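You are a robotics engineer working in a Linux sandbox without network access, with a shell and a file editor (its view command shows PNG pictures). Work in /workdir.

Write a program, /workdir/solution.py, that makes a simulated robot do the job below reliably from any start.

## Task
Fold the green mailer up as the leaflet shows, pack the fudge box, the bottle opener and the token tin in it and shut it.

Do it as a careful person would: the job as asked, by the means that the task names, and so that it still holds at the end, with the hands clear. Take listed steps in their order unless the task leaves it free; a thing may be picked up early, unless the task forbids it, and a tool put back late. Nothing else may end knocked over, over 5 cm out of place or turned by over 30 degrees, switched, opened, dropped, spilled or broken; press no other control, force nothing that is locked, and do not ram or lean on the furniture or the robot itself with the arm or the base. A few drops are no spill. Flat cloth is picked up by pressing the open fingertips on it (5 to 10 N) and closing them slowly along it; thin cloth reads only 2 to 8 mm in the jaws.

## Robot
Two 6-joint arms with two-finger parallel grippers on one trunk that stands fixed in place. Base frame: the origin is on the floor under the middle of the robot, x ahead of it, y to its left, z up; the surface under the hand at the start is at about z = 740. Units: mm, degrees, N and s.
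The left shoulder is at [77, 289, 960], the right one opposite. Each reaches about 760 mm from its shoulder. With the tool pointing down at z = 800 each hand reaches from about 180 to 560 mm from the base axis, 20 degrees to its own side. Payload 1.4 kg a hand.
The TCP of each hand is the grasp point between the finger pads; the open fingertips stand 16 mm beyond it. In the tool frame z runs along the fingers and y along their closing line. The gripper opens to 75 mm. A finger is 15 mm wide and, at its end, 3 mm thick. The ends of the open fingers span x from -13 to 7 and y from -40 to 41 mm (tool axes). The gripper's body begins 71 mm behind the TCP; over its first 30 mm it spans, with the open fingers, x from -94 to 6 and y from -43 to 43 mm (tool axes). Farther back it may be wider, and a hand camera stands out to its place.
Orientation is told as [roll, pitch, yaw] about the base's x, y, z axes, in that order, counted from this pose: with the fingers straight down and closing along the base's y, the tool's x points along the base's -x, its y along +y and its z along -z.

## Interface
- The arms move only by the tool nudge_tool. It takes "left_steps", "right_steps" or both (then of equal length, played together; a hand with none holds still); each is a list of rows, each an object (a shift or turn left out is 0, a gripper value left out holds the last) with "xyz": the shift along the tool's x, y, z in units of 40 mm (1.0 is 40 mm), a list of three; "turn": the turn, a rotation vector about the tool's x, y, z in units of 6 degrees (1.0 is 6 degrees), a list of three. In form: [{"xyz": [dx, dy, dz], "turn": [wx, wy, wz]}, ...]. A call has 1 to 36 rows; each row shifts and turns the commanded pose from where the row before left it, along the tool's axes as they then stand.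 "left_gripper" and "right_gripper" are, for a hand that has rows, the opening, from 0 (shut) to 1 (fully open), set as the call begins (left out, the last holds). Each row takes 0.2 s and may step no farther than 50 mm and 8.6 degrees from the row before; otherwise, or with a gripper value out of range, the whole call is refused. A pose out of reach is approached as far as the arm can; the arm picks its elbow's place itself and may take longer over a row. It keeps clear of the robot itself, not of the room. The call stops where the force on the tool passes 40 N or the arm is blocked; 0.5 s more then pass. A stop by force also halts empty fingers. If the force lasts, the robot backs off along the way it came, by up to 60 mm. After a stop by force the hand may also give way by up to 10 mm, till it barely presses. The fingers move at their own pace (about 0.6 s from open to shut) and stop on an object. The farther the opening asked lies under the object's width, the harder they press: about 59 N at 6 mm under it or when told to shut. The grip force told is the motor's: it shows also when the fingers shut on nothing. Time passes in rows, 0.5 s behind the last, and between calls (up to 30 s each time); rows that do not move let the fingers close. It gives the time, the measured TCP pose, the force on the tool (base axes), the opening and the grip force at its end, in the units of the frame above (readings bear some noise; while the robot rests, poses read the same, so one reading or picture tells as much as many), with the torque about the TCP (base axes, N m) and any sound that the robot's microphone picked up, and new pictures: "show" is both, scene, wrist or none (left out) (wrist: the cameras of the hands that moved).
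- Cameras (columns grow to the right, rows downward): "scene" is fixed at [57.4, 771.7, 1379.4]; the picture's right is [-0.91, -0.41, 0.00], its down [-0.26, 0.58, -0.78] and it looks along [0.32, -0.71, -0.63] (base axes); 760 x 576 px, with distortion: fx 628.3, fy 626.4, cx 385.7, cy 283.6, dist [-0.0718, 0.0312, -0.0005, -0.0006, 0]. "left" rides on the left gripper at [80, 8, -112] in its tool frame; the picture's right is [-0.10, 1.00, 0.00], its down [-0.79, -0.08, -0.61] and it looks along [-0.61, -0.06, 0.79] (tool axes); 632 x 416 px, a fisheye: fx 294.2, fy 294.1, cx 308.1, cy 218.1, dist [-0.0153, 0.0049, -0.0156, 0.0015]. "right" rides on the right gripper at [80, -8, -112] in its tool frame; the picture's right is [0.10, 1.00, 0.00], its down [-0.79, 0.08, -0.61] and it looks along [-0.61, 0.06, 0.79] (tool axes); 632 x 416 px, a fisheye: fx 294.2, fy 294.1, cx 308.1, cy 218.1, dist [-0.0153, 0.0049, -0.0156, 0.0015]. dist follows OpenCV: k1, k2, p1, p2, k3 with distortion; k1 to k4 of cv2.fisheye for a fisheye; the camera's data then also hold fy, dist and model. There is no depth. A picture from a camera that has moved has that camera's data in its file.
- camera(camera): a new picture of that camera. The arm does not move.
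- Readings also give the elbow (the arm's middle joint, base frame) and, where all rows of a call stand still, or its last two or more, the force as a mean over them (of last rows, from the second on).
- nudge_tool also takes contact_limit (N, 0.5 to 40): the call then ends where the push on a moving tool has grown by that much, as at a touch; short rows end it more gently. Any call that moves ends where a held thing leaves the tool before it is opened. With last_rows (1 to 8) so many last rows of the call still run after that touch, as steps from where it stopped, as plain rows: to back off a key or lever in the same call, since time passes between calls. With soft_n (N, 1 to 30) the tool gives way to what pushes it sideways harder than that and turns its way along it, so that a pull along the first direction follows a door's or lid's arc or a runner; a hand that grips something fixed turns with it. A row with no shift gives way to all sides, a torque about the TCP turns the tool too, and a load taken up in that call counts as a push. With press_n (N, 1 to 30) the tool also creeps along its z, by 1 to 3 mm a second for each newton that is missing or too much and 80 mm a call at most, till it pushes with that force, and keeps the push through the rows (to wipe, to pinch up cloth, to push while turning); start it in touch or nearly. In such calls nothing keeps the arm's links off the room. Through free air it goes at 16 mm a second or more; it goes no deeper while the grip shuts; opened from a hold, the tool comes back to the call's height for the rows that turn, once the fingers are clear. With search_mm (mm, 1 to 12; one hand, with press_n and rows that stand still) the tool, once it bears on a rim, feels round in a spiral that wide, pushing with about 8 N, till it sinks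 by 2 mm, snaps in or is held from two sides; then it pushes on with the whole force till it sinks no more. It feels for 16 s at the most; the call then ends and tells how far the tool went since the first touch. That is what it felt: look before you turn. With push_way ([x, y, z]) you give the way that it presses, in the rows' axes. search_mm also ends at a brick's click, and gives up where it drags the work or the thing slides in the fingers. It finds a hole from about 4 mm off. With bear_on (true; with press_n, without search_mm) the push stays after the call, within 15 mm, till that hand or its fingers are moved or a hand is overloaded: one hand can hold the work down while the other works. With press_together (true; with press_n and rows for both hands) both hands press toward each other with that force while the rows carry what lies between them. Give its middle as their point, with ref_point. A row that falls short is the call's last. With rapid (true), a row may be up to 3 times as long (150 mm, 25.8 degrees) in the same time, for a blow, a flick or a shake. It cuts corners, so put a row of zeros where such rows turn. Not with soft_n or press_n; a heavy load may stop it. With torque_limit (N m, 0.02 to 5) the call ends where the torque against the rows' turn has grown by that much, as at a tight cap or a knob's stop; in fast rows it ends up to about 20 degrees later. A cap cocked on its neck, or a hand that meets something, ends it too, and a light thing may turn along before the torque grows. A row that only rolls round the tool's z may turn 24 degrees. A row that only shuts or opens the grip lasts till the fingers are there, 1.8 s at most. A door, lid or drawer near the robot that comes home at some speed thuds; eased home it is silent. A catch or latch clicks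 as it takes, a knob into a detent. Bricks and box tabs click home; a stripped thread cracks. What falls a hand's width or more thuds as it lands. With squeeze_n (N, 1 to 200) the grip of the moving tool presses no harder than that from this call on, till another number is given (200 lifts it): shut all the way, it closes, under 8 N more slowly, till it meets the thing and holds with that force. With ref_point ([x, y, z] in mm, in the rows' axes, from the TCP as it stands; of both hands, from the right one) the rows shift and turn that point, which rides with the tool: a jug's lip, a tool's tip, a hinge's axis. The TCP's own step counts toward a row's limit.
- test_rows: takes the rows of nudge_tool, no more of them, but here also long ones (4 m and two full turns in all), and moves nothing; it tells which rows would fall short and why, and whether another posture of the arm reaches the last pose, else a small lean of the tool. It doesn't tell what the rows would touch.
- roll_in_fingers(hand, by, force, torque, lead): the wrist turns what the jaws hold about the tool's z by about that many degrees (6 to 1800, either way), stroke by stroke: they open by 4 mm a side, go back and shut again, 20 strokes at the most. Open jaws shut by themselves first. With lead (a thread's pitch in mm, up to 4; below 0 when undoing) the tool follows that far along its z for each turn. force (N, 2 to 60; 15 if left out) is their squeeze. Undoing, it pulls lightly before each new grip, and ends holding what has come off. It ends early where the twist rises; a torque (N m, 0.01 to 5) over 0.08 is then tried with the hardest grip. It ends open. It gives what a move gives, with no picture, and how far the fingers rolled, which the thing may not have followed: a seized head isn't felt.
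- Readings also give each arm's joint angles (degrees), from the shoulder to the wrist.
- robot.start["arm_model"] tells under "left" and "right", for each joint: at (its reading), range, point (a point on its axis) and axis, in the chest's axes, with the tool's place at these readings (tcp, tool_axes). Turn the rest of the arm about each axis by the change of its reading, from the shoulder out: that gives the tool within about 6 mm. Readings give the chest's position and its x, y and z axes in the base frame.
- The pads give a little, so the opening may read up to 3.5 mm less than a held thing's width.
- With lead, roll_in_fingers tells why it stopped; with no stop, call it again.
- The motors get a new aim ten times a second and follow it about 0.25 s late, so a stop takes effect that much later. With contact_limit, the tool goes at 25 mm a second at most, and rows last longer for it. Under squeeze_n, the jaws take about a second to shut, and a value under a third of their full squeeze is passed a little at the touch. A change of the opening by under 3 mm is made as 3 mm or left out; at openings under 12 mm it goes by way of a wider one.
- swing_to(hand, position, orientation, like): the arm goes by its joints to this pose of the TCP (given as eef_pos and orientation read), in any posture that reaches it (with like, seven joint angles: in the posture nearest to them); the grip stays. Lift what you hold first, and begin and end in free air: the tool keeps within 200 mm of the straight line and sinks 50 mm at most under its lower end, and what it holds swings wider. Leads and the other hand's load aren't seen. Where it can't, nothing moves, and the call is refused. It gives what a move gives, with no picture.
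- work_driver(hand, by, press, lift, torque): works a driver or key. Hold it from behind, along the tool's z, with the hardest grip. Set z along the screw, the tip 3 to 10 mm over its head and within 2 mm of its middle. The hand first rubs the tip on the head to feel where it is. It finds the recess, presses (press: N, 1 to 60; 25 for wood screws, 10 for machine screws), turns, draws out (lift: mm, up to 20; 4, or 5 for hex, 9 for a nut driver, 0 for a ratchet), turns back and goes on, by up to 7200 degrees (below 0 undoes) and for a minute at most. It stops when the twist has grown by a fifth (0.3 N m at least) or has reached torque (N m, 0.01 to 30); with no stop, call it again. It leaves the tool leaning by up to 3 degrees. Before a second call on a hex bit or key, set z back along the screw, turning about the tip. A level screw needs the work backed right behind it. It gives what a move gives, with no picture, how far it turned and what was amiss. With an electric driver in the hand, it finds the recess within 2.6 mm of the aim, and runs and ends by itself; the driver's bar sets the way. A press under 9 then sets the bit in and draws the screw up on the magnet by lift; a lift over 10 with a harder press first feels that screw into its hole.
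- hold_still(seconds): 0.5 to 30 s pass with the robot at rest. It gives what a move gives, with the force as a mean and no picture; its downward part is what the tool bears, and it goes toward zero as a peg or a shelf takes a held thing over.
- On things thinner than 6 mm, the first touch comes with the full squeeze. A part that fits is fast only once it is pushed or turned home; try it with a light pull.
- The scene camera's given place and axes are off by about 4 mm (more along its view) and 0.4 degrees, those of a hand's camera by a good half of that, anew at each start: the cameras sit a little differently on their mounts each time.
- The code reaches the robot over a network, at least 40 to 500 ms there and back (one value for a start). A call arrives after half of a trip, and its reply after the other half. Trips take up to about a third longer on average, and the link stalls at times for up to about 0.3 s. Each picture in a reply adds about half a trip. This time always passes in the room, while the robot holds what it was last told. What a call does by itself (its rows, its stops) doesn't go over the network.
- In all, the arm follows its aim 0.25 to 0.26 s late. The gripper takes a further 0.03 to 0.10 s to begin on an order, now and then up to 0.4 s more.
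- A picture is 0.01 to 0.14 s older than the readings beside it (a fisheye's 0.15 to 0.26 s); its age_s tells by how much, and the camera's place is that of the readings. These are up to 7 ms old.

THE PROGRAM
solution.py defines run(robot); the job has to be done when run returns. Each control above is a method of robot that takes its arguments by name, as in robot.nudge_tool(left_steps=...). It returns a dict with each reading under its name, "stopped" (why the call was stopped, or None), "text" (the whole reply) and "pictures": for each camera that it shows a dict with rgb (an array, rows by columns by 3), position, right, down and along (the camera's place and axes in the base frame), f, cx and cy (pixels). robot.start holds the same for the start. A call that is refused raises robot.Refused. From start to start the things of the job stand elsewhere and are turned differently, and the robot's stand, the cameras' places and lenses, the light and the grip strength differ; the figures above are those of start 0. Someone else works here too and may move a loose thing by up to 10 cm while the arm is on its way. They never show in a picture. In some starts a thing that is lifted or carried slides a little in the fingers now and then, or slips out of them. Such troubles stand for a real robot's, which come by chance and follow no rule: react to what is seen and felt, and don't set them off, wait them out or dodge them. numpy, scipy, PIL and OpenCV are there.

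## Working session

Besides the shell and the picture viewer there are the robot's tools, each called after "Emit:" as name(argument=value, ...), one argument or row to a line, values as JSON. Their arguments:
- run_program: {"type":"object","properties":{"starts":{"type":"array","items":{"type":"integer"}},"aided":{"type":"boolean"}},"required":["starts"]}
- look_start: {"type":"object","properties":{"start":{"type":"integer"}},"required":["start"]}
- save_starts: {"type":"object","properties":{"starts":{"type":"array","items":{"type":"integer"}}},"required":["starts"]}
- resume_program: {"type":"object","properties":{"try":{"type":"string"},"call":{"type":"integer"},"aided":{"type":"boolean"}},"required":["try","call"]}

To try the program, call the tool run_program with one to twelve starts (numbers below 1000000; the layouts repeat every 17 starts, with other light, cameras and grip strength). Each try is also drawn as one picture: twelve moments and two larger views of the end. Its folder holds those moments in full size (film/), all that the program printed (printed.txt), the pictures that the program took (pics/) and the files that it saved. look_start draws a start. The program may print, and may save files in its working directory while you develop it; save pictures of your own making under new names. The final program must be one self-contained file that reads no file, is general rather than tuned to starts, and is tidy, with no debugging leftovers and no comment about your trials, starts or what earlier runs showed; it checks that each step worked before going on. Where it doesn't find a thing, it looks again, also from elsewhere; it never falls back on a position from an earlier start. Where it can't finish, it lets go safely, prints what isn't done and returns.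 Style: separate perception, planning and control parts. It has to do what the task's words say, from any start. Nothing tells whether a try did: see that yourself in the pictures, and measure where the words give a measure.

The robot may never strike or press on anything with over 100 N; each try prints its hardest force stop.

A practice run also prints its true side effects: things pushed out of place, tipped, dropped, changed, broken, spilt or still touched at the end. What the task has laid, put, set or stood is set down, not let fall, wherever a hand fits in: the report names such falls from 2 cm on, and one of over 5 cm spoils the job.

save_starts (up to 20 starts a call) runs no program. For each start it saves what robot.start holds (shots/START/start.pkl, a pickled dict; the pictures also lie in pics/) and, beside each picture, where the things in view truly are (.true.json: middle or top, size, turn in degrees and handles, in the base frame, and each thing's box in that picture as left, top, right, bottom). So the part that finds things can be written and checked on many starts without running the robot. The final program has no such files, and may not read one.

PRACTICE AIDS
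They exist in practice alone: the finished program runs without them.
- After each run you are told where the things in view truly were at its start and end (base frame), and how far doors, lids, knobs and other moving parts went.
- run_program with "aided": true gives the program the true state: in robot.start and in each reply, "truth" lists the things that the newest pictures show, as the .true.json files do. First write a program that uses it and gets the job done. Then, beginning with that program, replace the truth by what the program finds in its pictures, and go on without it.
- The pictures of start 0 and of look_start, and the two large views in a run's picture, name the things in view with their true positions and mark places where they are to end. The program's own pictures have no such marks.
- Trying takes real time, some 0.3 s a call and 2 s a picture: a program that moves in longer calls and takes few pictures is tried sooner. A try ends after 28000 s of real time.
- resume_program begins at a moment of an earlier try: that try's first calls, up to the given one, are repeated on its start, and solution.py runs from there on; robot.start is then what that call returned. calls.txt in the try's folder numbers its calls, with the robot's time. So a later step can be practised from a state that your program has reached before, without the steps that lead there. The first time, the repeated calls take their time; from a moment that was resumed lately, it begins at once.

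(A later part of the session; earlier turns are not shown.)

```bash
cd /workdir; cat src/f_plan.py src/f_scout.py; cat dry.py; cat dryall; cat ed.py
```

```text
# ======================================================================
# Planning
# ======================================================================

def distances(points, others):
    """From each point to the nearest of the others."""
    return spatial.cKDTree(others).query(points)[0]


def panel_edges(box, angles):
    """Points along the edges of the mailer's panels."""
    poses = panel_poses(angles)
    outlines = [apply(box @ poses[name], np.pad(panel[3], ((0, 0), (0, 1)))) for name, panel in PANELS.items()]
    return np.vstack([np.linspace(o, np.roll(o, 1, 0), 6).reshape(-1, 3) for o in outlines])


class Zone:
    """The convex part of the table that spans some points."""

    def __init__(self, points):
        self.sides = spatial.ConvexHull(points[:, :2]).equations

    def distance(self, points):
        return (points[..., :2] @ self.sides[:, :2].T + self.sides[:, 2]).max(-1)


def sideways_pose(table):
    """Where the long walls are folded: the lid lies to the robot's left."""
    return flat_pose(min(max(table.far - 245, table.near + 105), 425), 0, 0)


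def square_pose(table):
    """Where all later steps are done: the front wall faces the robot."""
    return flat_pose(np.clip(table.near + 85, 405, 430), 0, -90)


def turning_way(box, table, count=25):
    """Poses that lead the flat blank to its sideways pose, clear of the leaflet."""
    shares, target = np.linspace(0, 1, count), sideways_pose(table)
    x, y = np.linspace(box[:2, 3], target[:2, 3], count).T
    yaw = (1 - shares) * (wrap(yaw_of(box) + 45) - 45)
    over = np.array([apply(pose, RIM)[:, 0].max() for pose in flat_pose(x, y, yaw)]) - (table.far - 8)
    return flat_pose(x - np.maximum(0, over - max(0, over[0]) * (1 - shares)), y, yaw)


def work_zone(box, table):
    """What the mailer and the hands will sweep over until the packing."""
    for_hands = [apply(sideways_pose(table), [[-20, 420, 0], [110, 420, 0]]),
                 apply(square_pose(table), [[x, y, 0] for x in (-335, 335) for y in (-75, 100)])]
    return Zone(np.vstack([apply(pose, RIM) for pose in turning_way(box, table)] + for_hands))


def drag_spots(boxes, table):
    """A spot on the flat card for each hand: far apart, on the table and in reach all the way."""
    grid = np.mgrid[-210:211:15, -105:271:15].reshape(2, -1).T
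    ring = 14 * np.array([[1, 0], [0, 1], [-1, 0], [0, -1]])
    spots = np.array([[*p, BOARD] for p in grid if on_blank(p + ring).all()])
    tracks = np.array([apply(box, spots)[:, :2] for box in boxes])
    on_base = (np.abs(spots[:, :2]) < [110, 70]).all(1)
    worth = []
    for side in (1, -1):
        far = np.linalg.norm(tracks - [60, 300 * side], axis=-1).max(0)
        worth.append(-2 * np.maximum(0, far - 500) - 60 * on_base - 1000 * (tracks[..., 0].min(0) < max(table.near + 30, 305)))
    apart = np.minimum((tracks[:, :, None, 1] - tracks[:, None, :, 1]).min(0), 300)
    left, right = np.unravel_index((apart + worth[0][:, None] + worth[1] - 0.01 * np.abs(spots).sum(1)).argmax(), apart.shape)
    return spots[left], spots[right]


def plan_turn(arm, box, target):
    """Fingertip poses that hold the front wall and lead the mailer toward a target, as far as one grip reaches."""
    boxes = blend(box, target, np.linspace(0, 1, 13))
    ways = np.array([boxes @ hand([along, -61, 42], yaw, (lean, -2)) for along in (35, -35) for yaw in (0, 180) for lean in (0, 10, -10)])
    ease = np.minimum.accumulate(np.minimum(arm.ease(ways), arm.ease(shift(0, 0, 85) @ ways)), axis=1)
    best = np.clip(ease, 0, 25).sum(1) + 1000 * (ease > 0).sum(1)
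    if best.max() < 2000:
        raise Trouble("the front wall is out of reach")
    return ways[best.argmax(), ease[best.argmax()] > 0]


def free_spot(item, arm, table, zone, others):
    """The best place for an item: on the open table, outside the zone, handy for the arm, with a clear way to it."""
    home, here = arm.chain.points[0, :2], item.pose[:2, 3]
    spots = np.mgrid[290:541:12, -540:541:12].reshape(2, -1).T.astype(float)
    spots = spots[(spots[:, 1] * home[1] > 0) & (table.room(spots) > item.radius + 10)]
    if not len(spots):
        raise Trouble("there is no free place on the table")
    way = distances(np.linspace(here, spots, 12)[1:], others).min(0)
    worth = (2 * np.minimum(zone.distance(spots) - item.radius, 15)
             + np.minimum(distances(spots, others) - item.radius, 40) + 0.3 * np.minimum(way - item.radius, 5)
             - 0.5 * np.maximum(0, np.linalg.norm(spots - home, axis=1) - 420) - 0.3 * np.maximum(0, 330 - spots[:, 0])
             - 0.02 * np.linalg.norm(spots - here, axis=1))
    return spots[worth.argmax()]


def plan_drag(arm, item, spot, obstacles):
    """Fingertip poses that pull an item toward a spot by its top."""
    start = item.pose[:2, 3]
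    end = start + (spot - start) * min(1, 160 / np.linalg.norm(spot - start))
    track = np.linspace([*start, TABLE_Z + item.height + 3], [*end, TABLE_Z + item.height + 3], 5)
    options = [(turn, more) for turn in (0, -45, 45, -90, 90) for more in (0, 8, -12, -24)]
    ways = np.array([hand(track, arm.bearing(start) + turn, arm.easy_lean(track, more)) for turn, more in options]) @ shift(-5, 0, 0)
    ease = np.minimum(arm.ease(ways, obstacles).min(1), arm.ease(shift(0, 0, 65) @ ways[:, 0], obstacles))
    best = (np.minimum(ease, 8) - np.abs(options) @ [0.01, 0.1]).argmax()
    if ease[best] < -5:
        raise Trouble(f"the {item.name} is out of reach")
    return ways[best]


def plan_carry(arm, item, grips, targets, obstacles, bulk=None):
    """The grip and the target pose that suit the arm best, or None; bulk is the way the hand has to face at the target."""
    picks = item.pose @ grips
    at_pick = np.minimum(arm.ease(picks, obstacles), arm.ease(shift(0, 0, 65) @ picks, obstacles))
    places = targets[:, None] @ grips
    usable = np.broadcast_to(at_pick > 0, places.shape[:2]).copy()
    if bulk is not None:
        usable &= -places[..., :3, 0] @ bulk > 0.99
    if not usable.any():
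        return None
    target, grip = np.nonzero(usable)
    ease = np.minimum(np.minimum(at_pick[grip], arm.ease(places[usable], obstacles if bulk is None else None)), 25)
    best = (ease - 10 * np.linalg.norm(grips[grip, :2, 2], axis=1) - 0.1 * target).argmax()
    return (grips[grip[best]], targets[target[best]]) if ease[best] > 0 else None


# ======================================================================
# Control: looking around
# ======================================================================

# The left hand's x, y, z and yaw; the right hand mirrors it.
STAND_BACK = (370, 230, 960, 0)
LOOKOUTS = [(300, 380, 950, 0), (330, 400, 950, -85), (440, 330, 940, 40), (420, 200, 960, -50), (290, 300, 950, -30)]
# Around the blank: x, y, z, yaw and lean.
SIGHTING_POSES = [(20, 30, 160, -20, -20, 10), (40, 60, 110, -50, -20, 20), (-40, 90, 90, 20, 0, 30), (60, -40, 80, -70, -30, 10),
                  (0, -40, 130, 0, -35, -10), (-70, 20, 70, -100, -20, 15), (50, 110, 70, 40, -20, 10), (20, 0, 90, -35, -30, -10)]
SURE = 0.55   # a match at least this good is the item


class Scout:
    """What is known of the table, the mailer and the items, and the moves that find it out."""

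    def __init__(self, rig):
        self.rig = rig
        self.items = things_to_pack()
        self.box = self.table = None
        self.angles = dict.fromkeys(CREASES, 0.0)

    def go_to(self, lookout, *arms, opening=0):
        x, y, z, yaw = lookout
        arms = arms or self.rig.arms
        self.rig.travel({arm: hand([x, arm.outward * y, z], arm.outward * yaw) for arm in arms}, grips=dict.fromkeys(arms, opening))

    def sight(self, arm):
        """Look at the flat blank and learn from it how the arm errs. view.camera is None if it is not seen."""
        view = self.rig.look(arm)
        tips = finger_tips(view, arm.nominal_mount)
        if tips is not None:
            arm.tips.append(tips)
            arm.mount = fit_mount(view, arm.nominal_mount, np.median(arm.tips, 0))
        view.camera = sight_blank(view, self.box)
        if view.camera is not None:
            if self.box is None:
                self.box = laid_flat(view.pose @ inv(view.camera))
            log(arm.name, "off", gap(self.box @ view.camera, view.pose), len(arm.tips))
            arm.sightings.append((view.q, view.camera))
            self.box = calibrate(self.rig.arms, self.box)
        return view

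    def sight_from(self, lookout):
        self.go_to(lookout, opening=75)
        return [self.sight(arm) for arm in self.rig.arms]

    def sight_closely(self, arm):
        s, (x, y) = arm.outward, (400, 0) if self.box is None else self.box[:2, 3]
        middle = np.array([np.clip(x, 380, 450), s * np.clip(s * y / 2, 0, 80), TABLE_Z])
        self.go_to(LOOKOUTS[0], *[other for other in self.rig.arms if other is not arm], opening=75)
        views = []
        for x, y, z, yaw, ahead, aside in SIGHTING_POSES:
            self.rig.travel({arm: hand(middle + [x, s * y, z], s * yaw, (ahead, s * aside))}, speed=170, rest=3)
            views.append(self.sight(arm))
        self.go_to(STAND_BACK, arm, opening=75)
        return views

    def survey(self):
        """Find the blank, calibrate the arms on it, and find the table's edges and the items."""
        arms = self.rig.arms
        for _ in range(3):
            self.box = None
            for arm in arms:
                arm.sightings = []
            first = self.sight_from(LOOKOUTS[0]) + self.sight_from(STAND_BACK)
            close = [view for arm in arms for view in self.sight_closely(arm)]
            last = self.sight_from(STAND_BACK)
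            views = first + close + last
            for view in views:
                view.pose = view.arm.camera_at(view.q)
            moves = [np.linalg.norm(gap(view.pose @ inv(view.camera), self.box)[:3]) for view in views if view.camera is not None]
            log("moves", moves)
            if min(len(arm.sightings) for arm in arms) >= 6 and sorted(moves)[-2] < 6:
                break
        else:
            raise Trouble("the flat mailer is not found, or it does not lie still")
        self.table = Table(views)
        for item in self.items:
            if not self.spot(item, first + last):
                self.search(item)

    def spot(self, item, views):
        """Look for an item all over the table."""
        matches = [find_item(view, item, flat_pose(450, 0, 0), (350, 640)) for view in views]
        score, pose = max(matches, key=lambda match: match[0] - (self.table.room(match[1][:3, 3]) < -60))
        log("spot", item.name, score, pose[:2, 3], yaw_of(pose))
        if score > SURE:
            item.pose = pose
        return score > SURE

    def search(self, item):
        for lookout in [STAND_BACK] + LOOKOUTS:
            self.go_to(lookout)
            if self.spot(item, [self.rig.look(arm) for arm in self.rig.arms]):
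                return
        raise Trouble(f"the {item.name} is not found")

    def measure(self, arms, changes):
        """Measure the mailer from where these hands are; False if that fails."""
        found = measure_mailer([self.rig.look(arm) for arm in arms], self.box, self.angles, changes)
        if found:
            self.box, self.angles = found
        return bool(found)

    def locate(self, changes):
        """Stand back and measure the mailer. changes: the crease angles that the last step was meant to leave."""
        for lookout in (STAND_BACK, LOOKOUTS[0], LOOKOUTS[-1]):
            self.go_to(lookout)
            if self.measure(self.rig.arms, changes):
                return
        raise Trouble("the mailer is not found")
"""kinematic stand-in: checks syntax, reach and row limits of solution.py"""
import sys;sys.stderr=sys.stdout
import sys,os,pickle,runpy,numpy as np
D='/tmp/dry'+sys.argv[1];os.makedirs(D,exist_ok=True);os.chdir(D)
G=runpy.run_path('/workdir/solution.py');g=G['run'].__globals__
from scipy.spatial.transform import Rotation
p0=np.array([[-3,0,5,12],[-25,0,-35,25],[-43,25,-85,30],[-43,-25,-85,30],[-70,0,-85,28],[-43,0,-130,32],[85,8,-118,25],[30,0,-118,20],[-43,0,-166,35]],float)
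RAD=np.r_[p0[:,3],35,30,35,36,45,45];NM=['tip','fing','bodyA','bodyB','bodyC','motor','cam','boom','j5','j5m','j5n','j4','fore1','fore2','fore3']
def sph(a,q):
    P,pts,ax=a.chain.links(q);c=g['apply'](P,p0[:,:3]*[1,1 if a.name=='left' else -1,1])
    j4,el=pts[3],pts[2];w=c[8];out=ax[4]*np.sign(ax[4]@(pts[4]-w))
    return np.vstack([c,w+65*out,j4+50*out,j4,j4+.2*(el-j4),j4+.45*(el-j4),j4+.7*(el-j4)])
WARN=[]
sys.path.insert(0,'/workdir');from hull import hull,ball
def polydist(o,p):
    a=o[None];b=np.roll(o,-1,0)[None];p=p[:,None];t=np.clip(((p-a)*(b-a)).sum(-1)/((b-a)**2).sum(-1),0,1)
    d=np.linalg.norm(p-a-t[...,None]*(b-a),axis=-1).min(1)
    c=((a[...,1]>p[...,1])!=(b[...,1]>p[...,1]))&(p[...,0]<(b[...,0]-a[...,0])*(p[...,1]-a[...,1])/(b[...,1]-a[...,1]+1e-9)+a[...,0])
    return np.where(c.sum(1)%2,0,d)
import traceback
def where():
    F=[f for f in traceback.extract_stack() if 'solution' in f.filename][1:];c=lambda f:f.line.replace("self.","").replace("rig.","")
    F=[f for f in F if f.name not in("go_to","move","send","sweep","press","grip","travel","nudge_tool","settle","steer","drive","come_down","lift")]
    return F[-1].name+':'+c(F[-1])[:48]
class Robot:
    class Refused(Exception): pass
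    def __init__(s,n):
        s.start=pickle.load(open(f'/workdir/shots/{n}/start.pkl','rb'));s.r=dict(s.start);s.n=0
        s.a={h:g['Arm'](h,s.start) for h in('left','right')}
    def sync(s,rig):
        for a in rig.arms: s.a[a.name].aim=a.aim;s.a[a.name].q=a.q
    def nudge_tool(s,**k):
        s.n+=1;T={};Q={'left':[],'right':[]}
        for h,a in s.a.items():
            rows=k.get(h+'_steps',[]);assert len(rows)<=36;T[h]=[] if rows else [sph(a,a.q)]
            for row in rows:
                d=np.array(row.get('xyz',[0,0,0]))*40;w=np.array(row.get('turn',[0,0,0]))*6
                assert np.linalg.norm(d)<=50 and np.linalg.norm(w)<=8.6,(d,w)
                a.aim=a.aim@g['frame'](g['rot'](w),d);q=a.chain.solve(a.aim,a.q)[0];f=g['FRICTION_LAG'];a.q=np.clip(a.q,q-f,q+f);T[h].append(sph(a,a.q));Q[h].append(a.q)
            P=a.chain.read_pose(a.q);s.r[h+'_eef_pos']=P[:3,3];s.r[h+'_orientation']=Rotation.from_matrix(P[:3,:3]@g['DOWN']).as_euler('xyz',degrees=True)
            s.r[h+'_joint angles']=np.insert(a.q,2,0)
            if h+'_gripper' in k:
                s.r[h+'_gripper_width']=75*k[h+'_gripper'];f=sys._getframe()
                while f and f.f_code.co_name!='take_up': f=f.f_back
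                if f and k[h+'_gripper']==0: s.r[h+'_gripper_width']=f.f_locals['item'].grip_width
                if 'grip_card' in [x.name for x in traceback.extract_stack()]: s.r[h+'_gripper_width']=2.5
                s.r['heard']='click'
        d=np.linalg.norm(np.array(T['left'])[:,:,None]-np.array(T['right'])[:,None],axis=-1)-RAD[:,None]-RAD
        if d.min()<22: i=np.unravel_index(d.argmin(),d.shape);WARN.append(f"{where()}: {d.min():.0f} {NM[i[1]]}-{NM[i[2]]}")
        for h in T:
            c=np.array(T[h])[...,:3];d=np.linalg.norm(np.maximum(0,np.maximum(c-[163,440,855],[-200,-440,815]-c)),axis=-1)-RAD
            if d.min()<22: WARN.append(f"{where()}: stand {d.min():.0f} {h} {NM[d.min(0).argmin()]}")
            J=g.get('JOB')
            if J and J.table and Q[h]:
                c=np.array(T[h])[...,:3];d=(LAY['table']['far']-c[...,0])*.87+(c[...,2]-740)*.5-RAD;d[np.abs(c[...,1]-50)>300]=99
                if d.min()<15: WARN.append(f"{where()}: leaflet {d.min():.0f} {h} {NM[d.min(0).argmin()]}")
            if J and J.angles['back']>5 and Q[h]:
                a=s.a[h];H=hull(s.r[h+'_gripper_width'],1 if h=='left' else -1);PP=g['panel_poses'](J.angles)
                err=J.rig.left.errors if h=='left' else J.rig.right.errors
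                qs=np.array(Q[h]);qs=np.vstack([qs,(qs[1:]+qs[:-1])/2]);TP=a.chain.true_pose(qs,err);best={}
                C={k:np.einsum('nij,pj->npi',TP[:,:3,:3],v)+TP[:,None,:3,3] for k,v in H.items()}
                off=TP[:,:3,3]-a.chain.read_pose(qs)[:,:3,3];S=np.array([sph(a,q) for q in qs])+off[:,None]
                for i in range(9,14): C[NM[i]]=S[:,i,None]+ball((0,0,0),RAD[i])
                for n in J.__dict__.get('avoid',('lid','tuck',('wing',1),('wing',-1))):
                    for kk,c in C.items():
                        if kk=='tip': continue
                        L=g['apply'](np.linalg.inv(J.box@PP[n]),c.reshape(-1,3));L=L[np.abs(L[:,2])<15]
                        if len(L):
                            d=np.hypot(L[:,2]-1.3,polydist(np.array(g['PANELS'][n][3]),L[:,:2])).min()
                            if d<10 and d<best.get(n,(99,))[0]: best[n]=(d,kk)
                if best: WARN.append(f"{where()}: {h} "+' '.join(f'{n}:{k}={d:.0f}' for n,(d,k) in best.items()))
                z=min((c[...,2].min()-740,k) for k,c in C.items() if k!='tip')
                if z[0]<4: WARN.append(f"{where()}: {h} table {z[1]}={z[0]:.0f}")
        s.r['t']+=.7+.2*max(len(k.get(h+'_steps',[])) for h in s.a);return dict(s.r)
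    def camera(s,camera):
        import cv2
        a=s.a[camera];pic=dict(s.start['pictures'][camera]);v=g['View'](pic);v.pose=a.chain.true_pose(a.q,g['ERROR_MEAN'])@a.mount;J=g['JOB'];ap=g['apply']
        im=np.empty(v.rgb.shape,np.uint8);im[:]=(120,103,90)
        def poly(P,o,z,c):
            p=g['outline_points'](o,8);cv2.fillPoly(im,[np.int32(v.project(ap(P,np.c_[p,np.full(len(p),z)]))[0]*8)],c,cv2.LINE_8,3)
        t=LAY['table'];poly(g['flat_pose'](0,0,0),[(t['near'],t['right']),(t['far'],t['right']),(t['far'],t['left']),(t['near'],t['left'])],0,(150,100,55))
        M=J.box if J.table else g['flat_pose'](*LAY['green mailer'])
        for k,P in g['panel_poses'](J.angles).items(): poly(M@P,g['PANELS'][k][3],2.6,(50,68,42))
        for it in J.items:
            P=g['flat_pose'](*LAY[it.name]) if it.pose is None else it.pose
            for part in it.parts:
                for z in np.linspace(part.bottom,part.top,5): poly(P,part.outlines[0],z,{3:(190,152,99),4:(100,52,26),5:(90,30,22),6:(120,103,90)}[part.colours[0]])
        pic['rgb']=im;s.r['t']+=.5;return dict(s.r,pictures={camera:pic})
    def swing_to(s,hand,position,orientation):
        s.a[hand].aim=g['frame'](Rotation.from_euler('xyz',orientation,degrees=True).as_matrix()@g['DOWN'],position);return s.nudge_tool(**{hand+'_steps':[{}]})
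    def hold_still(s,seconds): s.r['t']+=seconds;return dict(s.r)
    def test_rows(s,**k): return dict(s.r,text='ok')
r=Robot(int(sys.argv[1]) if len(sys.argv)>1 else 16)
LAY=pickle.load(open('/workdir/layouts.pkl','rb'))[int(sys.argv[1])]
g['DRY']=True;g['STIFFNESS']*=1000
g['run'](r);print('dry ok',r.n,'calls',round(r.r['t']),'s')
W={}
for w in dict.fromkeys(WARN): k,v=w.split(': ',1) if w.count(': ')==1 else w.rsplit(': ',1);W.setdefault(k,[]).append(v)
for k,v in W.items(): 'turn_square:move({arm: blend' in k or print(k,'=>',' | '.join(v)[:130])
#!/bin/bash
export OMP_NUM_THREADS=1
printf "%s\n" "$@" | xargs -P2 -I{} sh -c 'python3 dry.py {} > /tmp/d{}.txt 2>&1'
for n in "$@"; do echo "## $n $(grep -E '^(aside|TROUBLE)' /tmp/dry$n/log.txt | sed 's/aside //;s/\.0//g;s/True//;s/False/DRAG/;s/ box//;s/bottle //;s/token //' | tr '\n' ';' | cut -c1-260) turns $(( $(grep -c '^spot \[' /tmp/dry$n/log.txt) / 2 ))"; grep -v "^done" /tmp/d$n.txt | cut -c1-170 | awk -v f=/tmp/seen$$ 'BEGIN{while((getline l<f)>0)s[l]=1} {k=$0; gsub(/[-0-9]+/,"",k); if(!(k in s)||$0~/stand|leaflet|fail|: -?[0-9]+ [a-z0-9]+-/){print; print k>>f}}'; done
def edit(f,*pairs):
    f='/workdir/'+f;s=open(f).read()
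    for a,b in pairs:
        assert s.count(a)==1,(a,s.count(a));s=s.replace(a,b)
    open(f,'w').write(s)
def cut(f,a,b,new=''):
    f='/workdir/'+f;s=open(f).read();i=s.index(a);j=s.index(b,i) if b else len(s);open(f,'w').write(s[:i]+new+s[j:])
```

```bash
cd /workdir; cat src/c_cam.py src/e_see.py; cat plan.py; cat lg2
```

```text
# ======================================================================
# Perception: cameras and colours
# ======================================================================

UNSEEN, WOOD, GREEN, CREAM, BROWN, RED, GREY = range(7)
# colour, then log(red / green) and log(green / blue) beyond those of the table
PALETTE = np.array([[WOOD, 0, 0], [WOOD, .06, .18], [WOOD, .12, .36], [WOOD, -.04, -.11], [GREEN, -.6, -.12],
                    [CREAM, -.17, -.15], [BROWN, .23, .08], [BROWN, .16, -.08], [RED, .6, -.3], [RED, .25, -.35],
                    [GREY, -.13, -.28], [GREY, -.25, -.42], [GREY, -.35, -.3]])
FINGER = np.array([[8, -1, 17], [-14, -1, 17], [8, 4, 17], [8, 23, -44], [8, -1, -71], [8, 23, -71], [-90, -1, -53], [-90, 23, -53]])
PALM = np.array([[x, y, z] for x in (-96, 8) for y in (-62, 62) for z in (-69, -112)])
FINGER_CORNERS = np.array([[6.5, -39, 15], [6.5, 39, 15]])


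class View:
    """A picture from a hand's camera; pose is the camera's frame (right, down, along)."""

    def __init__(self, picture):
        self.rgb = np.asarray(picture["rgb"], np.float32)
        self.focal = np.array([picture["f"], picture.get("fy", picture["f"])])
        self.centre = np.array([picture["cx"], picture["cy"]])
        self.dist = np.array(picture.get("dist", np.zeros(4)), float)
        axes = Rotation.from_matrix(np.array([picture[k] for k in ("right", "down", "along")]).T).as_matrix()
        self.pose = frame(axes, picture["position"])
        self.colours = self.greenness = None

    def project(self, points, pose=None):
        """The pixels of points, and which of them are in the picture."""
        pose = self.pose if pose is None else pose
        x, y, z = np.moveaxis((np.asarray(points, float) - pose[..., None, :3, 3]) @ pose[..., :3, :3], -1, 0)
        k, r = self.dist, np.hypot(x, y) + 1e-9
        angle = np.arctan2(r, z)
        a = np.minimum(angle, 1.3) ** 2
        scale = angle * (1 + a * (k[0] + a * (k[1] + a * (k[2] + a * k[3])))) / r
        uv = np.stack([x * scale, y * scale], -1) * self.focal + self.centre
        return uv, (angle < 1.05) & np.all((uv > 2) & (uv < np.array(self.rgb.shape[1::-1]) - 3), -1)

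    def colours_at(self, points):
        uv, seen = self.project(points)
        return sample(self.colours, uv, cv2.INTER_NEAREST) * seen

    def name_colours(self, wood, mount, opening):
        """Give each pixel its colour's name, except on the hand itself. Returns the table's tint, judged here if None."""
        logs = np.log(cv2.GaussianBlur(self.rgb, (0, 0), 1) + 3)
        tint = logs[..., :2] - logs[..., 1:]
        clear = np.uint8(logs.max(-1) > 2.9)
        for part in (PALM, FINGER + [0, opening / 2, 0], (FINGER + [0, opening / 2, 0]) * [1, -1, 1]):
            points = np.linspace(part[:, None], part, 6).reshape(-1, 3)
            hull = cv2.convexHull(np.int32(self.project(points, mount)[0]))
            cv2.polylines(cv2.fillConvexPoly(clear, hull, 0), [hull], True, 0, 5)
        if wood is None:
            wood = np.median(tint[(tint > [0.2, 0.45]).all(-1) & (logs[..., 1] > 3.5) & (clear > 0)], 0)
        tint -= wood
        nearest = (tint @ np.float32(PALETTE[:, 1:].T) - np.float32((PALETTE[:, 1:] ** 2).sum(1) / 2)).argmax(-1)
        self.colours, self.greenness = np.uint8(PALETTE[:, 0])[nearest] * clear, -tint[..., 0]
        return wood


def sample(image, uv, how=cv2.INTER_LINEAR):
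    uv = np.float32(uv)
    return cv2.remap(image, uv[..., 0], uv[..., 1], how).reshape(uv.shape[:-1] + image.shape[2:])


def finger_tips(view, mount):
    """Pixels of the two open fingertips, near where the camera's nominal mount puts them; None if unclear."""
    found = []
    for side in (-1, 1):
        tip, inside = view.project([FINGER_CORNERS[(side + 1) // 2], [-6, side * 39, -14]], mount)[0]
        corner = np.round(tip).astype(int) - 30
        patch = cv2.GaussianBlur(view.rgb[corner[1]:corner[1] + 90, corner[0]:corner[0] + 60], (0, 0), 0.6)
        u, v = np.round(inside).astype(int) - corner
        finger = np.median(patch[v - 3:v + 4, u - 3:u + 4].reshape(-1, 3), 0)
        around = patch[12:18, 18:42].reshape(-1, 3)
        contrast = np.median(around, 0) - finger
        share = (patch - finger) @ contrast / (contrast @ contrast + 1e-6)
        if np.linalg.norm(contrast) < 20 or share[12:18, 18:42].std() > 0.15:
            return None
        labels = ndimage.label(ndimage.binary_opening(share < 0.5, np.ones((2, 2))))[0]
        rows, cols = np.nonzero((labels == labels[v, u]) & (labels > 0))
        if not len(rows):
            return None
        near = rows < rows.min() + 4
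        seen = corner + [cols[near].mean(), rows[near].mean() - 2]
        if np.linalg.norm(seen - tip) > 14:
            return None
        found.append(seen)
    return np.array(found)


# ======================================================================
# Perception: the table, the things on it and the mailer
# ======================================================================

def best_match(view, parts, plane, reach, cell, yaws):
    """Search a plane near its origin for a flat shape. Returns a score (1 at best) and the shape's pose."""
    height, band = parts[0].top, int(7 / cell) + 1
    half = int((max(np.linalg.norm(o, axis=1).max() for part in parts for o in part.outlines) + 25) / cell) + band
    nx, ny = np.int32(np.broadcast_to(reach, 2) / cell) + half
    y, x = np.mgrid[-ny:ny + 1, -nx:nx + 1] * cell
    colours = view.colours_at(apply(plane, np.dstack([x, y, np.full(x.shape, height)])))
    own = [np.float32(np.where(colours == UNSEEN, 0.3, np.isin(colours, part.colours))) for part in parts]
    foreign = np.maximum(own[0], 0.6 * np.float32(~np.isin(colours, [UNSEEN, WOOD, GREEN])))
    eye = apply(inv(plane), view.pose[:3, 3]) if np.max(reach) < 60 else 1e6 * UP
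    best = -1, plane
    for yaw in yaws:
        masks = np.zeros((len(parts), 2 * half + 1, 2 * half + 1), np.uint8)
        for mask, part in zip(masks, parts):
            for outline in part.outlines:
                corners = np.asarray(outline) @ rot(yaw * UP)[:2, :2].T - eye[:2]
                corners = np.vstack([eye[:2] + corners * (eye[2] - height) / (eye[2] - z) for z in (part.bottom, part.top)])
                cv2.fillConvexPoly(mask, cv2.convexHull(np.int32((corners / cell + half) * 8)), 1, shift=3)
        whole = masks.max(0)
        ring = cv2.dilate(whole, cv2.getStructuringElement(cv2.MORPH_ELLIPSE, (2 * band + 1,) * 2)) - whole
        score = sum(weight * cv2.matchTemplate(image, np.float32(mask / mask.sum()), cv2.TM_CCORR)
                    for weight, image, mask in zip([part.weight for part in parts] + [-1], own + [foreign], [*masks, ring]))
        if score.max() > best[0]:
            row, column = np.unravel_index(score.argmax(), score.shape)
            best = score.max(), plane @ flat_pose((column + half - nx) * cell, (row + half - ny) * cell, yaw, 0)
    return best


def find_item(view, item, plane, reach):
    """The score and the pose of an item that lies on this plane, within reach of its origin."""
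    if np.max(reach) > 15:
        yaws = [0] if item.round else np.arange(-84, 276 if len(item.parts) > 1 else 96, 12)
        plane = best_match(view, item.parts, plane, reach, 4 if np.max(reach) > 60 else 2, yaws)[1]
    return best_match(view, item.parts, plane, 12, 1, [0] if item.round else np.arange(-10, 11, 2))


class Table:
    """The open part of the table top: from its near edge to the leaflet's foot, and from its right to its left edge."""

    def __init__(self, views):
        xs, ys = np.arange(60, 1000, 8), np.arange(-720, 721, 8)
        colours = np.array([view.colours_at(flat_pose(xs[:, None], ys, 0)[..., :3, 3]) for view in views])
        votes = np.sign((colours == WOOD).sum(0) - (colours == GREY).sum(0)) + 0.02 * (colours == GREEN).any(0) - 0.01
        ahead = votes.cumsum(0)
        self.near = np.median(xs[ahead[xs < 500].argmin(0)][np.abs(ys) < 450]) + 4
        self.far = np.percentile(xs[xs > 500][ahead[xs > 500].argmax(0)][np.abs(ys) < 180], 25)
        across = votes[(xs > self.near + 30) & (xs < 520)].cumsum(1)
        self.right, self.left = np.median(ys[across.argmin(1)]), np.median(ys[across.argmax(1)])

    def room(self, points):
        """How far points lie inside the open part."""
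        x, y = np.moveaxis(points[..., :2], -1, 0)
        return np.minimum.reduce([x - self.near, self.far - x, y - self.right, self.left - y])


def rim_edges(view, camera, reach):
    """Where green gives way to the table near each rim point of the flat blank; camera is in the blank's frame."""
    uv, seen = view.project(RIM, camera)
    tangent = unit(view.project(RIM + np.cross(RIM_NORMALS, UP), camera)[0] - uv)
    normal = tangent[:, ::-1] * [1, -1]
    normal *= np.sign(((view.project(RIM + RIM_NORMALS, camera)[0] - uv) * normal).sum(1))[:, None]
    steps = np.arange(-reach - 4, reach + 4.1, 0.5)
    across = uv[:, None] + steps[:, None] * normal[:, None]
    green = sample(cv2.GaussianBlur(view.rgb[..., 1] - view.rgb[..., 0], (0, 0), 0.7), across)
    colours = sample(view.colours, across, cv2.INTER_NEAREST)
    drop = green[:, 6:-10] - green[:, 10:-6]
    i, k = np.arange(len(RIM)), np.clip(drop.argmax(1), 1, drop.shape[1] - 2)
    a, b, c = drop[i, k - 1], drop[i, k], drop[i, k + 1]
    offset = steps[k + 8] + 0.5 * np.clip(0.5 * (a - c) / (a - 2 * b + c - 1e-6), -1, 1)
    return uv + offset[:, None] * normal, normal, seen & (colours[i, k + 2] == GREEN) & (colours[i, k + 15] == WOOD)


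def fit_camera_to_blank(view, camera):
    """The camera's pose in the flat blank's frame, from a guess of it; None if too little of the rim fits."""
    step = np.zeros(6)
    for reach in (30, 20, 12, 6, 3, 3):
        edges, normal, seen = rim_edges(view, nudged(camera, step), reach)
        if seen.sum() < 30:
            return None

        def misfit(steps):
            return 3 * ((view.project(RIM[seen], nudged(camera, steps))[0] - edges[seen]) * normal[seen]).sum(-1)

        for tolerance in (reach, reach / 2, reach / 2):
            step = improve(misfit, step, 0, np.repeat([30.0, 6], 3), tolerance)
    uv, inside = view.project(RIM + 6 * RIM_NORMALS, nudged(camera, step))
    visible = inside & np.isin(sample(view.colours, uv[None], cv2.INTER_NEAREST)[0], [WOOD, GREEN])
    return nudged(camera, step) if (np.abs(misfit(step)) < 2.5).sum() > max(80, 0.65 * visible.sum()) else None


def sight_blank(view, expected=None):
    """The camera's pose in the flat blank's frame, or None. The blank is searched for if it is not where expected."""
    card = [Part([GREEN], 1, [panel[3] for panel in PANELS.values()], 0, BOARD)]

    def guesses():
        if expected is not None:
            yield expected
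            yield best_match(view, card, expected, 100, 6, np.arange(-12, 13, 4))[1]
        matches = [best_match(view, card, flat_pose(420, 0, 0), (260, 340), 8, yaw + np.arange(0, 30, 6)) for yaw in range(0, 360, 30)]
        yield from (pose for _, pose in sorted(matches, key=lambda match: -match[0])[:6])

    for guess in guesses():
        camera = fit_camera_to_blank(view, inv(guess) @ view.pose)
        if camera is not None and (view.pose @ inv(camera))[2, 2] > 0.98:
            return camera
    return None


CREASES = list(PANELS)[1:]
EDGES = [outline_points(panel[3], 5) for panel in PANELS.values()]
EDGE_PANEL = np.concatenate([[number] * len(points) for number, points in enumerate(EDGES)])
EDGE_POINTS = np.pad(np.vstack(EDGES), ((0, 0), (0, 1)))


def mailer_poses(states):
    """The poses of all panels; a state is x, y, yaw and the crease angles."""
    states = np.moveaxis(states, -1, 0)
    box = flat_pose(*states[:3])
    return np.stack([box @ pose for pose in panel_poses(dict(zip(CREASES, states[3:]))).values()], -3)


class Silhouette:
    """Where green borders on the table in one view."""

    def __init__(self, view):
        self.view = view
        green = np.uint8(view.colours == GREEN)
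        rows, columns = (index[::2] for index in np.nonzero(green > cv2.erode(green, np.ones((3, 3), np.uint8))))
        smooth = cv2.GaussianBlur(view.greenness, (0, 0), 0.7)
        slope = np.stack([cv2.Sobel(smooth, -1, *order)[rows, columns] / 8 for order in ((1, 0), (0, 1))], -1)
        outward = np.clip((smooth[rows, columns] - 0.27) / (np.linalg.norm(slope, axis=1) + 1e-6), -2, 2)
        normals = -unit(slope)
        rim = np.column_stack([columns, rows]) + outward[:, None] * normals
        if len(rim):
            beside = sample(view.colours, rim + np.multiply.outer([-2, 3.5, 6], normals), cv2.INTER_NEAREST)
            clean = (beside.T == [GREEN, WOOD, WOOD]).all(1)
            rim, normals = rim[clean], normals[clean]
        self.rim, self.normals = rim, normals

    def pairs(self, poses):
        """Edge points of the model (panel, point) that should move to a rim pixel, along a direction; and how far."""
        view = self.view
        eye = (inv(poses) @ view.pose[:, 3])[EDGE_PANEL, :3]
        points = EDGE_POINTS + np.outer(eye[:, 2] > 0, BOARD * UP)
        uv, seen = view.project(place_points(poses, EDGE_PANEL, points))
        covered = np.zeros(view.colours.shape, np.uint8)
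        for number in range(len(EDGES)):
            cv2.fillPoly(covered, [np.int32(uv[EDGE_PANEL == number] * 4)], 1, shift=2)
        bare = np.nonzero(sample(covered, self.rim[None] + 2 * self.normals, cv2.INTER_NEAREST)[0] == 0)[0]
        on_table = sample(view.colours, uv[None], cv2.INTER_NEAREST)[0] == WOOD
        astray = np.nonzero(on_table & seen & (np.abs(unit(eye - points)[:, 2]) > 0.12))[0]
        model = np.concatenate([astray, spatial.cKDTree(uv).query(self.rim[bare] + 0.7 * self.normals[bare])[1]])
        rim = np.concatenate([spatial.cKDTree(self.rim).query(uv[astray])[1], bare])
        offset = self.rim[rim] - uv[model]
        way = np.where(np.linalg.norm(offset, axis=1, keepdims=True) > 6, unit(offset), self.normals[rim])
        return EDGE_PANEL[model], points[model], self.rim[rim], way, np.abs((offset * way).sum(1))


def place_points(poses, panels, points):
    poses = poses[..., panels, :3, :]
    return np.einsum("...ij,...j->...i", poses[..., :3], points) + poses[..., 3]


def mismatch(silhouettes, state):
    """How many rim points the mailer misses in this state."""
    misses = np.concatenate([silhouette.pairs(mailer_poses(state))[-1] for silhouette in silhouettes])
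    return np.clip(misses / 4 - 0.25, 0, 1).sum()


def fit_mailer(silhouettes, expected, spread):
    """Fit the folded mailer to silhouettes, from a guess of its state."""
    state = expected
    for tolerance in (12, 12, 8, 8, 5, 3, 2, 1, 1, 0.7, 0.7):
        pairs = [silhouette.pairs(mailer_poses(state)) for silhouette in silhouettes]

        def misfit(states):
            poses = mailer_poses(states)
            return np.concatenate([((s.view.project(place_points(poses, panels, points))[0] - rim) * way).sum(-1)
                                   for s, (panels, points, rim, way, _) in zip(silhouettes, pairs)], -1) / 2

        state = improve(misfit, state, expected, spread, tolerance)
    return state


def measure_mailer(views, box, angles, changes):
    """The mailer's pose and crease angles, or None. changes: the angles that the last step was meant to leave."""
    silhouettes = [s for s in map(Silhouette, views) if len(s.rim) > 20]
    points = sum(len(s.rim) for s in silhouettes)
    before, after = (np.array([*box[:2, 3], yaw_of(box)] + [a[name] for name in CREASES]) for a in (angles, {**angles, **changes}))
    spread = np.array([30, 30, 15] + [30.0 if name in changes else 2.0 for name in CREASES])
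    guesses = [after] + [before + share * (after - before) for share in (0, 0.7, 0.35) if changes]
    guesses += [after + np.pad(step, (0, len(CREASES))) for step in np.vstack([np.diag([60, 60, 25]), -np.diag([60, 60, 25])])]
    least, best = 0.35 * points, None
    for number, guess in enumerate(guesses if silhouettes else []):
        state = fit_mailer(silhouettes, guess, spread)
        missed = mismatch(silhouettes, state)
        if missed < least:
            least, best = missed, state
        if least < 0.05 * points and (number or not changes):
            break
    log("fit", round(least / (points + 1e-9), 3), [len(s.rim) for s in silhouettes])
    if best is None:
        return None
    for crease in range(len(best) - 1, 2, -1):   # what the silhouettes do not show stays as expected
        plain = np.where(np.arange(len(best)) == crease, after, best)
        if mismatch(silhouettes, plain) < least + 2.5 + 0.15 * abs(best - after)[crease]:
            best = plain
    return flat_pose(*best[:3]), dict(zip(CREASES, best[3:]))


def calibrate(arms, blank):
    """Fit the arms' error models to their sightings of the flat blank. Returns the blank's pose."""
    def misfit(guesses):
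        blanks, misses = flat_pose(*guesses[:, -3:].T)[:, None], []
        for arm, errors in zip(arms, np.split(guesses[:, None, :-3], len(arms), -1)):
            if arm.sightings:
                q, cameras = map(np.array, zip(*arm.sightings))
                miss = gap(blanks @ cameras @ inv(arm.mount), arm.chain.true_pose(q, errors))
                misses.append((miss / [.7, .7, .7, .15, .15, .15]).reshape(len(guesses), -1))
        return np.hstack(misses)

    guess = np.concatenate([arm.errors for arm in arms] + [[*blank[:2, 3], yaw_of(blank)]])
    expected = np.concatenate([ERROR_MEAN] * len(arms) + [guess[-3:]])
    spread = np.concatenate([ERROR_SPREAD] * len(arms) + [[100, 100, 30]])
    for tolerance in (30, 6, 3):
        guess = improve(misfit, guess, expected, spread, tolerance)
    for arm, errors in zip(arms, np.split(guess[:-3], len(arms))):
        arm.errors = errors
    log("misfit", np.sort(np.abs(misfit(guess[None])[0]))[-3:])
    return flat_pose(*guess[-3:])


def fit_mount(view, nominal, tips):
    """The camera's place on the hand, from the pixels at which it sees the fingertips."""
    def misfit(steps):
        return (view.project(FINGER_CORNERS, frame(origin=steps) @ nominal)[0] - tips).reshape(len(steps), -1) / 0.6

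    return frame(origin=improve(misfit, np.zeros(3), 0, np.full(3, 2.0), 100)) @ nominal
"""interactive clearance helper"""
import sys,pickle;sys.path.insert(0,'/workdir');sys.path.insert(0,'/tmp')
from lib import *
from hull import hull,ball
np.set_printoptions(precision=0,suppress=True,linewidth=160)
ST=pickle.load(open('/workdir/shots/16/start.pkl','rb'));ARM={1:Arm('right',ST),-1:Arm('left',ST)}
def polydist(o,p):
    a=o[None];b=np.roll(o,-1,0)[None];p=p[:,None];t=np.clip(((p-a)*(b-a)).sum(-1)/((b-a)**2).sum(-1),0,1)
    d=np.linalg.norm(p-a-t[...,None]*(b-a),axis=-1).min(1)
    c=((a[...,1]>p[...,1])!=(b[...,1]>p[...,1]))&(p[...,0]<(b[...,0]-a[...,0])*(p[...,1]-a[...,1])/(b[...,1]-a[...,1]+1e-9)+a[...,0])
    return np.where(c.sum(1)%2,0,d)
def cloud(side,pose,w=0):
    a=ARM[side];q,m=a.joints_for(pose[None]);q=q[0];T=pose@shift(*-TIP)
    C={k:apply(T,v) for k,v in hull(w,-side).items()}
    P,pts,ax=a.chain.links(q);off=T[:3,3]-P[:3,3];j4,el=pts[3]+off,pts[2]+off;wr=apply(T,[-43,0,-166]);out=ax[4]*np.sign(ax[4]@(pts[4]+off-wr))
    for n,c,r in(('j5m',wr+65*out,35),('j5n',j4+50*out,30),('j4',j4,35),('f1',j4+.2*(el-j4),32),('f2',j4+.45*(el-j4),32)): C[n]=ball(c,r,150)
    marg=np.minimum(q-a.chain.limits[:,0],a.chain.limits[:,1]-q)
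    return C,m[0],marg
def clear(side,pose,box,angles,names=('lid','tuck',('wing',1),('wing',-1)),w=0,skip=('tip',)):
    C,m,marg=cloud(side,pose,w);PP=panel_poses(angles);best=(99,'')
    for k,c in C.items():
        if k in skip: continue
        for n in names:
            L=apply(inv(box@PP[n]),c);L=L[np.abs(L[:,2])<best[0]]
            if len(L):
                d=np.hypot(L[:,2]-1.3,polydist(np.array(PANELS[n][3]),L[:,:2])).min()
                if d<best[0]: best=(d,f'{k}-{n if isinstance(n,str) else n[0]}')
        if c[:,2].min()-740<best[0] and k!='finger': best=(c[:,2].min()-740,k+'-table')
        d=np.linalg.norm(np.maximum(0,np.maximum(c-[163,440,855],[-200,-440,815]-c)),axis=-1).min()-22
        if d<best[0]: best=(d,k+'-stand')
    return best[0],best[1],m,marg.min(),marg.argmin()+1
def show(*a,**k):
    r=clear(*a,**k);return f'{r[0]:.0f}:{r[1]} j{r[4]}:{r[3]:.0f}'+(f' MISS{r[2]:.0f}' if r[2]>1 else '')
p0=np.array([[-3,0,5,12],[-25,0,-35,25],[-43,25,-85,30],[-43,-25,-85,30],[-70,0,-85,28],[-43,0,-130,32],[85,8,-118,25],[30,0,-118,20],[-43,0,-166,35]],float)
RAD=np.r_[p0[:,3],35,30,35,36,45,45];NM=['tip','fing','bodyA','bodyB','bodyC','motor','cam','boom','j5','j5m','j5n','j4','fore1','fore2','fore3']
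def sph(side,pose):
    a=ARM[side];q=a.joints_for(pose[None])[0][0]
    P,pts,ax=a.chain.links(q);c=apply(P,p0[:,:3]*[1,-side,1])
    j4,el=pts[3],pts[2];w=c[8];out=ax[4]*np.sign(ax[4]@(pts[4]-w))
    return np.vstack([c,w+65*out,j4+50*out,j4,j4+.2*(el-j4),j4+.45*(el-j4),j4+.7*(el-j4)])
def apart(L,R):
    d=np.linalg.norm(sph(-1,L)[:,None]-sph(1,R),axis=-1)-RAD[:,None]-RAD;i=np.unravel_index(d.argmin(),d.shape)
    return f'{d.min():.0f}:{NM[i[0]]}-{NM[i[1]]}'
#!/usr/bin/env python3
"""compact log: ./lg2 [run] [grep]"""
import sys,glob,re
d=sorted(glob.glob('/workdir/runs/*'))
r=[x for x in d if len(sys.argv)>1 and x.split('/')[-1].startswith(sys.argv[1])] or d[-1:]
keep=sys.argv[2].split(',') if len(sys.argv)>2 else ['M','lid','tuck flap']
for x in r:
  print('#',x.split('/')[-1]);last={}
  for l in open(x+'/log.txt'):
    l=l.rstrip().replace(', ',' ').replace('.0 ',' ').replace('.0]',']');l=re.sub(r' load \[.*?\]','',l)
    m=re.search(r'(?<=\s)((?:[LR] )?[a-zA-Z]+(?: ear| wing| flap)?)=',l)
    if m and not l.startswith(('STOP','  TXT')):
        head,t=l[:m.start()],l[m.start():];kv=dict(re.findall(r'((?:[LR] )?(?:lid |front |back )?[a-zA-Z]+(?: ear| wing| flap)?)=(\[.*?\]|\S+)',t))
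        ch={k.strip():v for k,v in kv.items() if any(q in k for q in keep) and last.get(k)!=v};last.update(kv)
        l=head+' '.join(f'{k}={v}' for k,v in ch.items())
    print(l[:190])
```

```bash
cd /workdir; ls runs | tail -30; ls runs/047*/ ; for d in runs/04[3-7]*; do echo $d; grep -E "wing |let go" $d/log.txt | cut -c1-260 | tail -20; done | tail -60
```

```text
027_start16
028_start16
029_start16
030_start16
031_start16
032_start16
033_start16
034_start16
035_start16
036_start16
037_start16
038_start16
039_start16
040_start17
040_start21
040_start24
040_start26
040_start29
040_start30
041_start16
042_start16
043_start16
044_start16
045_start16
046_start16
047_start16
048_start36
048_start41
048_start46
048_start47
calls.txt
end.pkl
film
film.png
log.txt
pics
printed.txt
shut_lid.pkl
solution.py
tuck_in.pkl
runs/043_start16
runs/044_start16
runs/045_start16
runs/046_start16
runs/047_start16
```

```bash
cd /workdir; for n in 041 042 043 044 045 046 047; do echo "# $n"; grep "^==" runs/${n}*/log.txt | tr '\n' ' '; echo; done; grep -l "wing" runs/04[1-7]*/log.txt | tail -3; ./lg2 046 "M,lid,tuck,wing" | head -70
```

```text
# 041
== pack 0 532.0 == pack 1 595.4 == pack 2 658.9 == crease_lid 725.5 == fold_wings 755.8 == tuck_in 784.6 
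# 042
== tuck_in 784.6 == shut_lid 810.4 == end 840.1 
# 043
== tuck_in 784.6 == shut_lid 834.9 == end 858.1 
# 044
== tuck_in 784.6 == shut_lid 840.1 == end 863.0 
# 045
== tuck_in 784.6 == shut_lid 846.0 == end 869.2 
# 046
== tuck_in 784.6 
# 047
== tuck_in 784.6 == shut_lid 852.8 == end 873.7 
runs/045_start16/log.txt
runs/046_start16/log.txt
runs/047_start16/log.txt
# 046_start16
== tuck_in 784.6
794.6 lid down [-0.8 -53.3 166.6] lag [0.8 -5.2 0.3] w 0 F [6 11] L lid wing=87.9 M=[419 -10 741 -87 0] R lid wing=87.9 lid=47.3 tuck flap=10.6
797 located tuck flap=10.1
804.1 at edge [10.9 -82.8 163.1] lag [-3.1 -2 -0.9] w 0 F [8 10] 
805.4 steer [ 0.6 -0.4  0.2] [2.8 -85.8 152.3] lag [5.1 -3.5 1.8] w 0 F [6 13] L lid wing=88 M=[420 -6 741 -89 0] R lid wing=88 lid=48.2 tuck flap=19.0
805.4 steer [0.6 0.2 0.5] [-14.8 64 37.7] lag [4.8 2 4.3] w 0 F [6 13] 
806.6 steer [ 1.4 -0.9 -0. ] [1.7 -89.1 143.6] lag [6.3 -4.2 -2.2] w 0 F [6 12] lid=49.8 tuck flap=23.9
806.6 steer [1.2 0.5 1. ] [-14.9 63.9 37.7] lag [5 2.1 4.3] w 0 F [6 12] 
808 steer [ 2.2 -0.7 -0.3] [1.5 -95.4 128.5] lag [6.7 1.8 -2.1] w 0 F [6 14] L lid wing=88.1 R lid wing=88.1 lid=54.2 tuck flap=27.1
808 steer [1.8 0.8 1.6] [-14.7 63.8 37.6] lag [4.8 2.2 4.3] w 0 F [6 14] 
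809.4 steer [ 3.   0.3 -0.5] [1.3 -98.3 112.9] lag [7.1 8.1 -1.3] w 0 F [4 7] L lid wing=88.2 M=[421 -6 741 -89 0] R lid wing=88.2 lid=57.8 tuck flap=33.1
809.4 steer [2.3 1.  2.1] [-14.6 64.2 37.4] lag [4.6 1.8 4.6] w 0 F [4 7] 
811 steer [ 3.1  1.1 -0.7] [1.4 -90.6 99.5] lag [7.2 7.1 -1.8] w 0 F [4 13] L lid wing=88.3 M=[428 -6 741 -89 0] R lid wing=88.3 lid=59.2 tuck flap=42.1
811 steer [2.8 0.4 2.7] [-14.2 71.2 37.5] lag [4.2 -5.2 4.5] w 0 F [4 13] 
812.5 steer [ 3.1  1.4 -0.9] [1.4 -76.6 89.1] lag [7.3 1.4 -1.9] w 0 F [3 13] L lid wing=88.2 M=[431 -6 741 -89 0] R lid wing=88.1 lid=55.8 tuck flap=62.6
812.5 steer [ 3.  -0.7  3. ] [-13.4 74.9 37.8] lag [3.5 -8.9 4.2] w 0 F [3 13] 
813.9 steer [ 3.   0.5 -1.4] [4.4 -57.5 85.4] lag [4.4 -7.9 -4.2] w 0 F [4 7] L lid wing=87.9 M=[430 -7 741 -89 0] R lid wing=87.9 lid=48.7 tuck flap=88.4
813.9 steer [ 2.9 -1.6  3. ] [-12.9 73.4 37.5] lag [2.9 -7.4 4.5] w 0 F [4 7] 
819.7 held M=[424 -9 742 -89 0] R lid wing=87.8 lid=44.6 tuck flap=99.7
822.1 released [10.6 -113.7 130.7] lag [-2.3 -3.9 -2.7] w 0 F [5 2] M=[423 -10 741 -89 0] R lid wing=87.9 lid=44.8 tuck flap=56.5
826.5 located lid=44.7
833.5 at face [-1.5 -40.4 159.3] lag [-1 -2.1 -2.1] w 47.9 F [3 10] tuck flap=57.0
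834.7 steer [-0.1 -0.5 -0.1] [-1.8 -37.2 147.5] lag [-0.7 -4.4 -0.9] w 47.9 F [4 12] lid=45.3 tuck flap=73.9
834.7 steer [0.1 0.2 0.5] [-11 63.6 37.6] lag [1 1.4 4.4] w 0 F [4 12] 
836.2 steer [-0.2 -1.1 -0.4] [-1.7 -36.5 131.3] lag [-0.8 -4.7 -2.4] w 47.9 F [5 9] L lid wing=88 R lid wing=88 lid=49.8 tuck flap=87.2
836.2 steer [0.2 0.3 1.1] [-11 63.7 37.6] lag [1 1.3 4.4] w 0 F [5 9] 
837.5 steer [-0.1 -1.3 -0.1] [-3.2 -33.9 117.9] lag [0.8 -1.5 2.1] w 47.9 F [8 6] L lid wing=88.1 R lid wing=88.1 lid=54.3 tuck flap=96.3
837.5 steer [0.3 0.5 1.6] [-10.7 63.6 37.7] lag [0.7 1.4 4.3] w 0 F [8 6] 
839 steer [ 0.6 -1.   0.6] [-7.6 -31.5 104.2] lag [5.5 2.6 6.1] w 47.9 F [8 4] L lid wing=88.2 M=[423 -9 741 -89 0] R lid wing=88.2 lid=55 tuck flap=104.3
839 steer [0.4 0.6 2.1] [-10.6 63.6 37.9] lag [0.6 1.4 4.1] w 0 F [8 4] 
840.2 steer [ 1.2 -0.9  0.7] [-7.6 -27.5 99.9] lag [5.6 0.7 0.5] w 47.9 F [8 4] lid=56.3 tuck flap=109.6
840.2 steer [0.4 0.8 2.5] [-10.4 64 38.2] lag [0.4 1 3.8] w 0 F [8 4] 
841.4 steer [ 1.6 -0.8  0.4] [-4.5 -29.1 90.5] lag [2.6 0.6 -1.8] w 48.2 F [7 2] L lid wing=88.4 M=[423 -10 741 -89 0] R lid wing=88.4 lid=63.8 tuck flap=108.3
841.4 steer [0.5 0.9 2.9] [-10.5 63.7 38.7] lag [0.5 1.3 3.4] w 0 F [7 2] 
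842.7 steer [ 1.7 -0.7  0.4] [-3.1 -30.8 79.4] lag [1.1 0.9 -0.3] w 48.2 F [5 3] L lid wing=88.6 M=[424 -10 741 -89 0] R lid wing=88.6 lid=72 tuck flap=106.1
842.7 steer [0.5 1.  3. ] [-10 64.2 39.3] lag [0 0.8 2.7] w 0 F [5 3] 
843.9 steer [0.5 0.1 0.6] [-2.1 -32.3 79.6] lag [3.8 0.5 5] w 48.5 F [7 2] lid=72.4 tuck flap=103.1
843.9 steer [-0.   0.1  0.3] [-9.8 64 39.5] lag [-0.2 1 2.5] w 0 F [7 2] 
STOP stopped in row 4 (left hand): the held thing left the tool; the commanded pose is now the measured one []
TROUBLE stopped in row 4 (left hand): the held thing left the tool; the commanded pose is now the measured one
```

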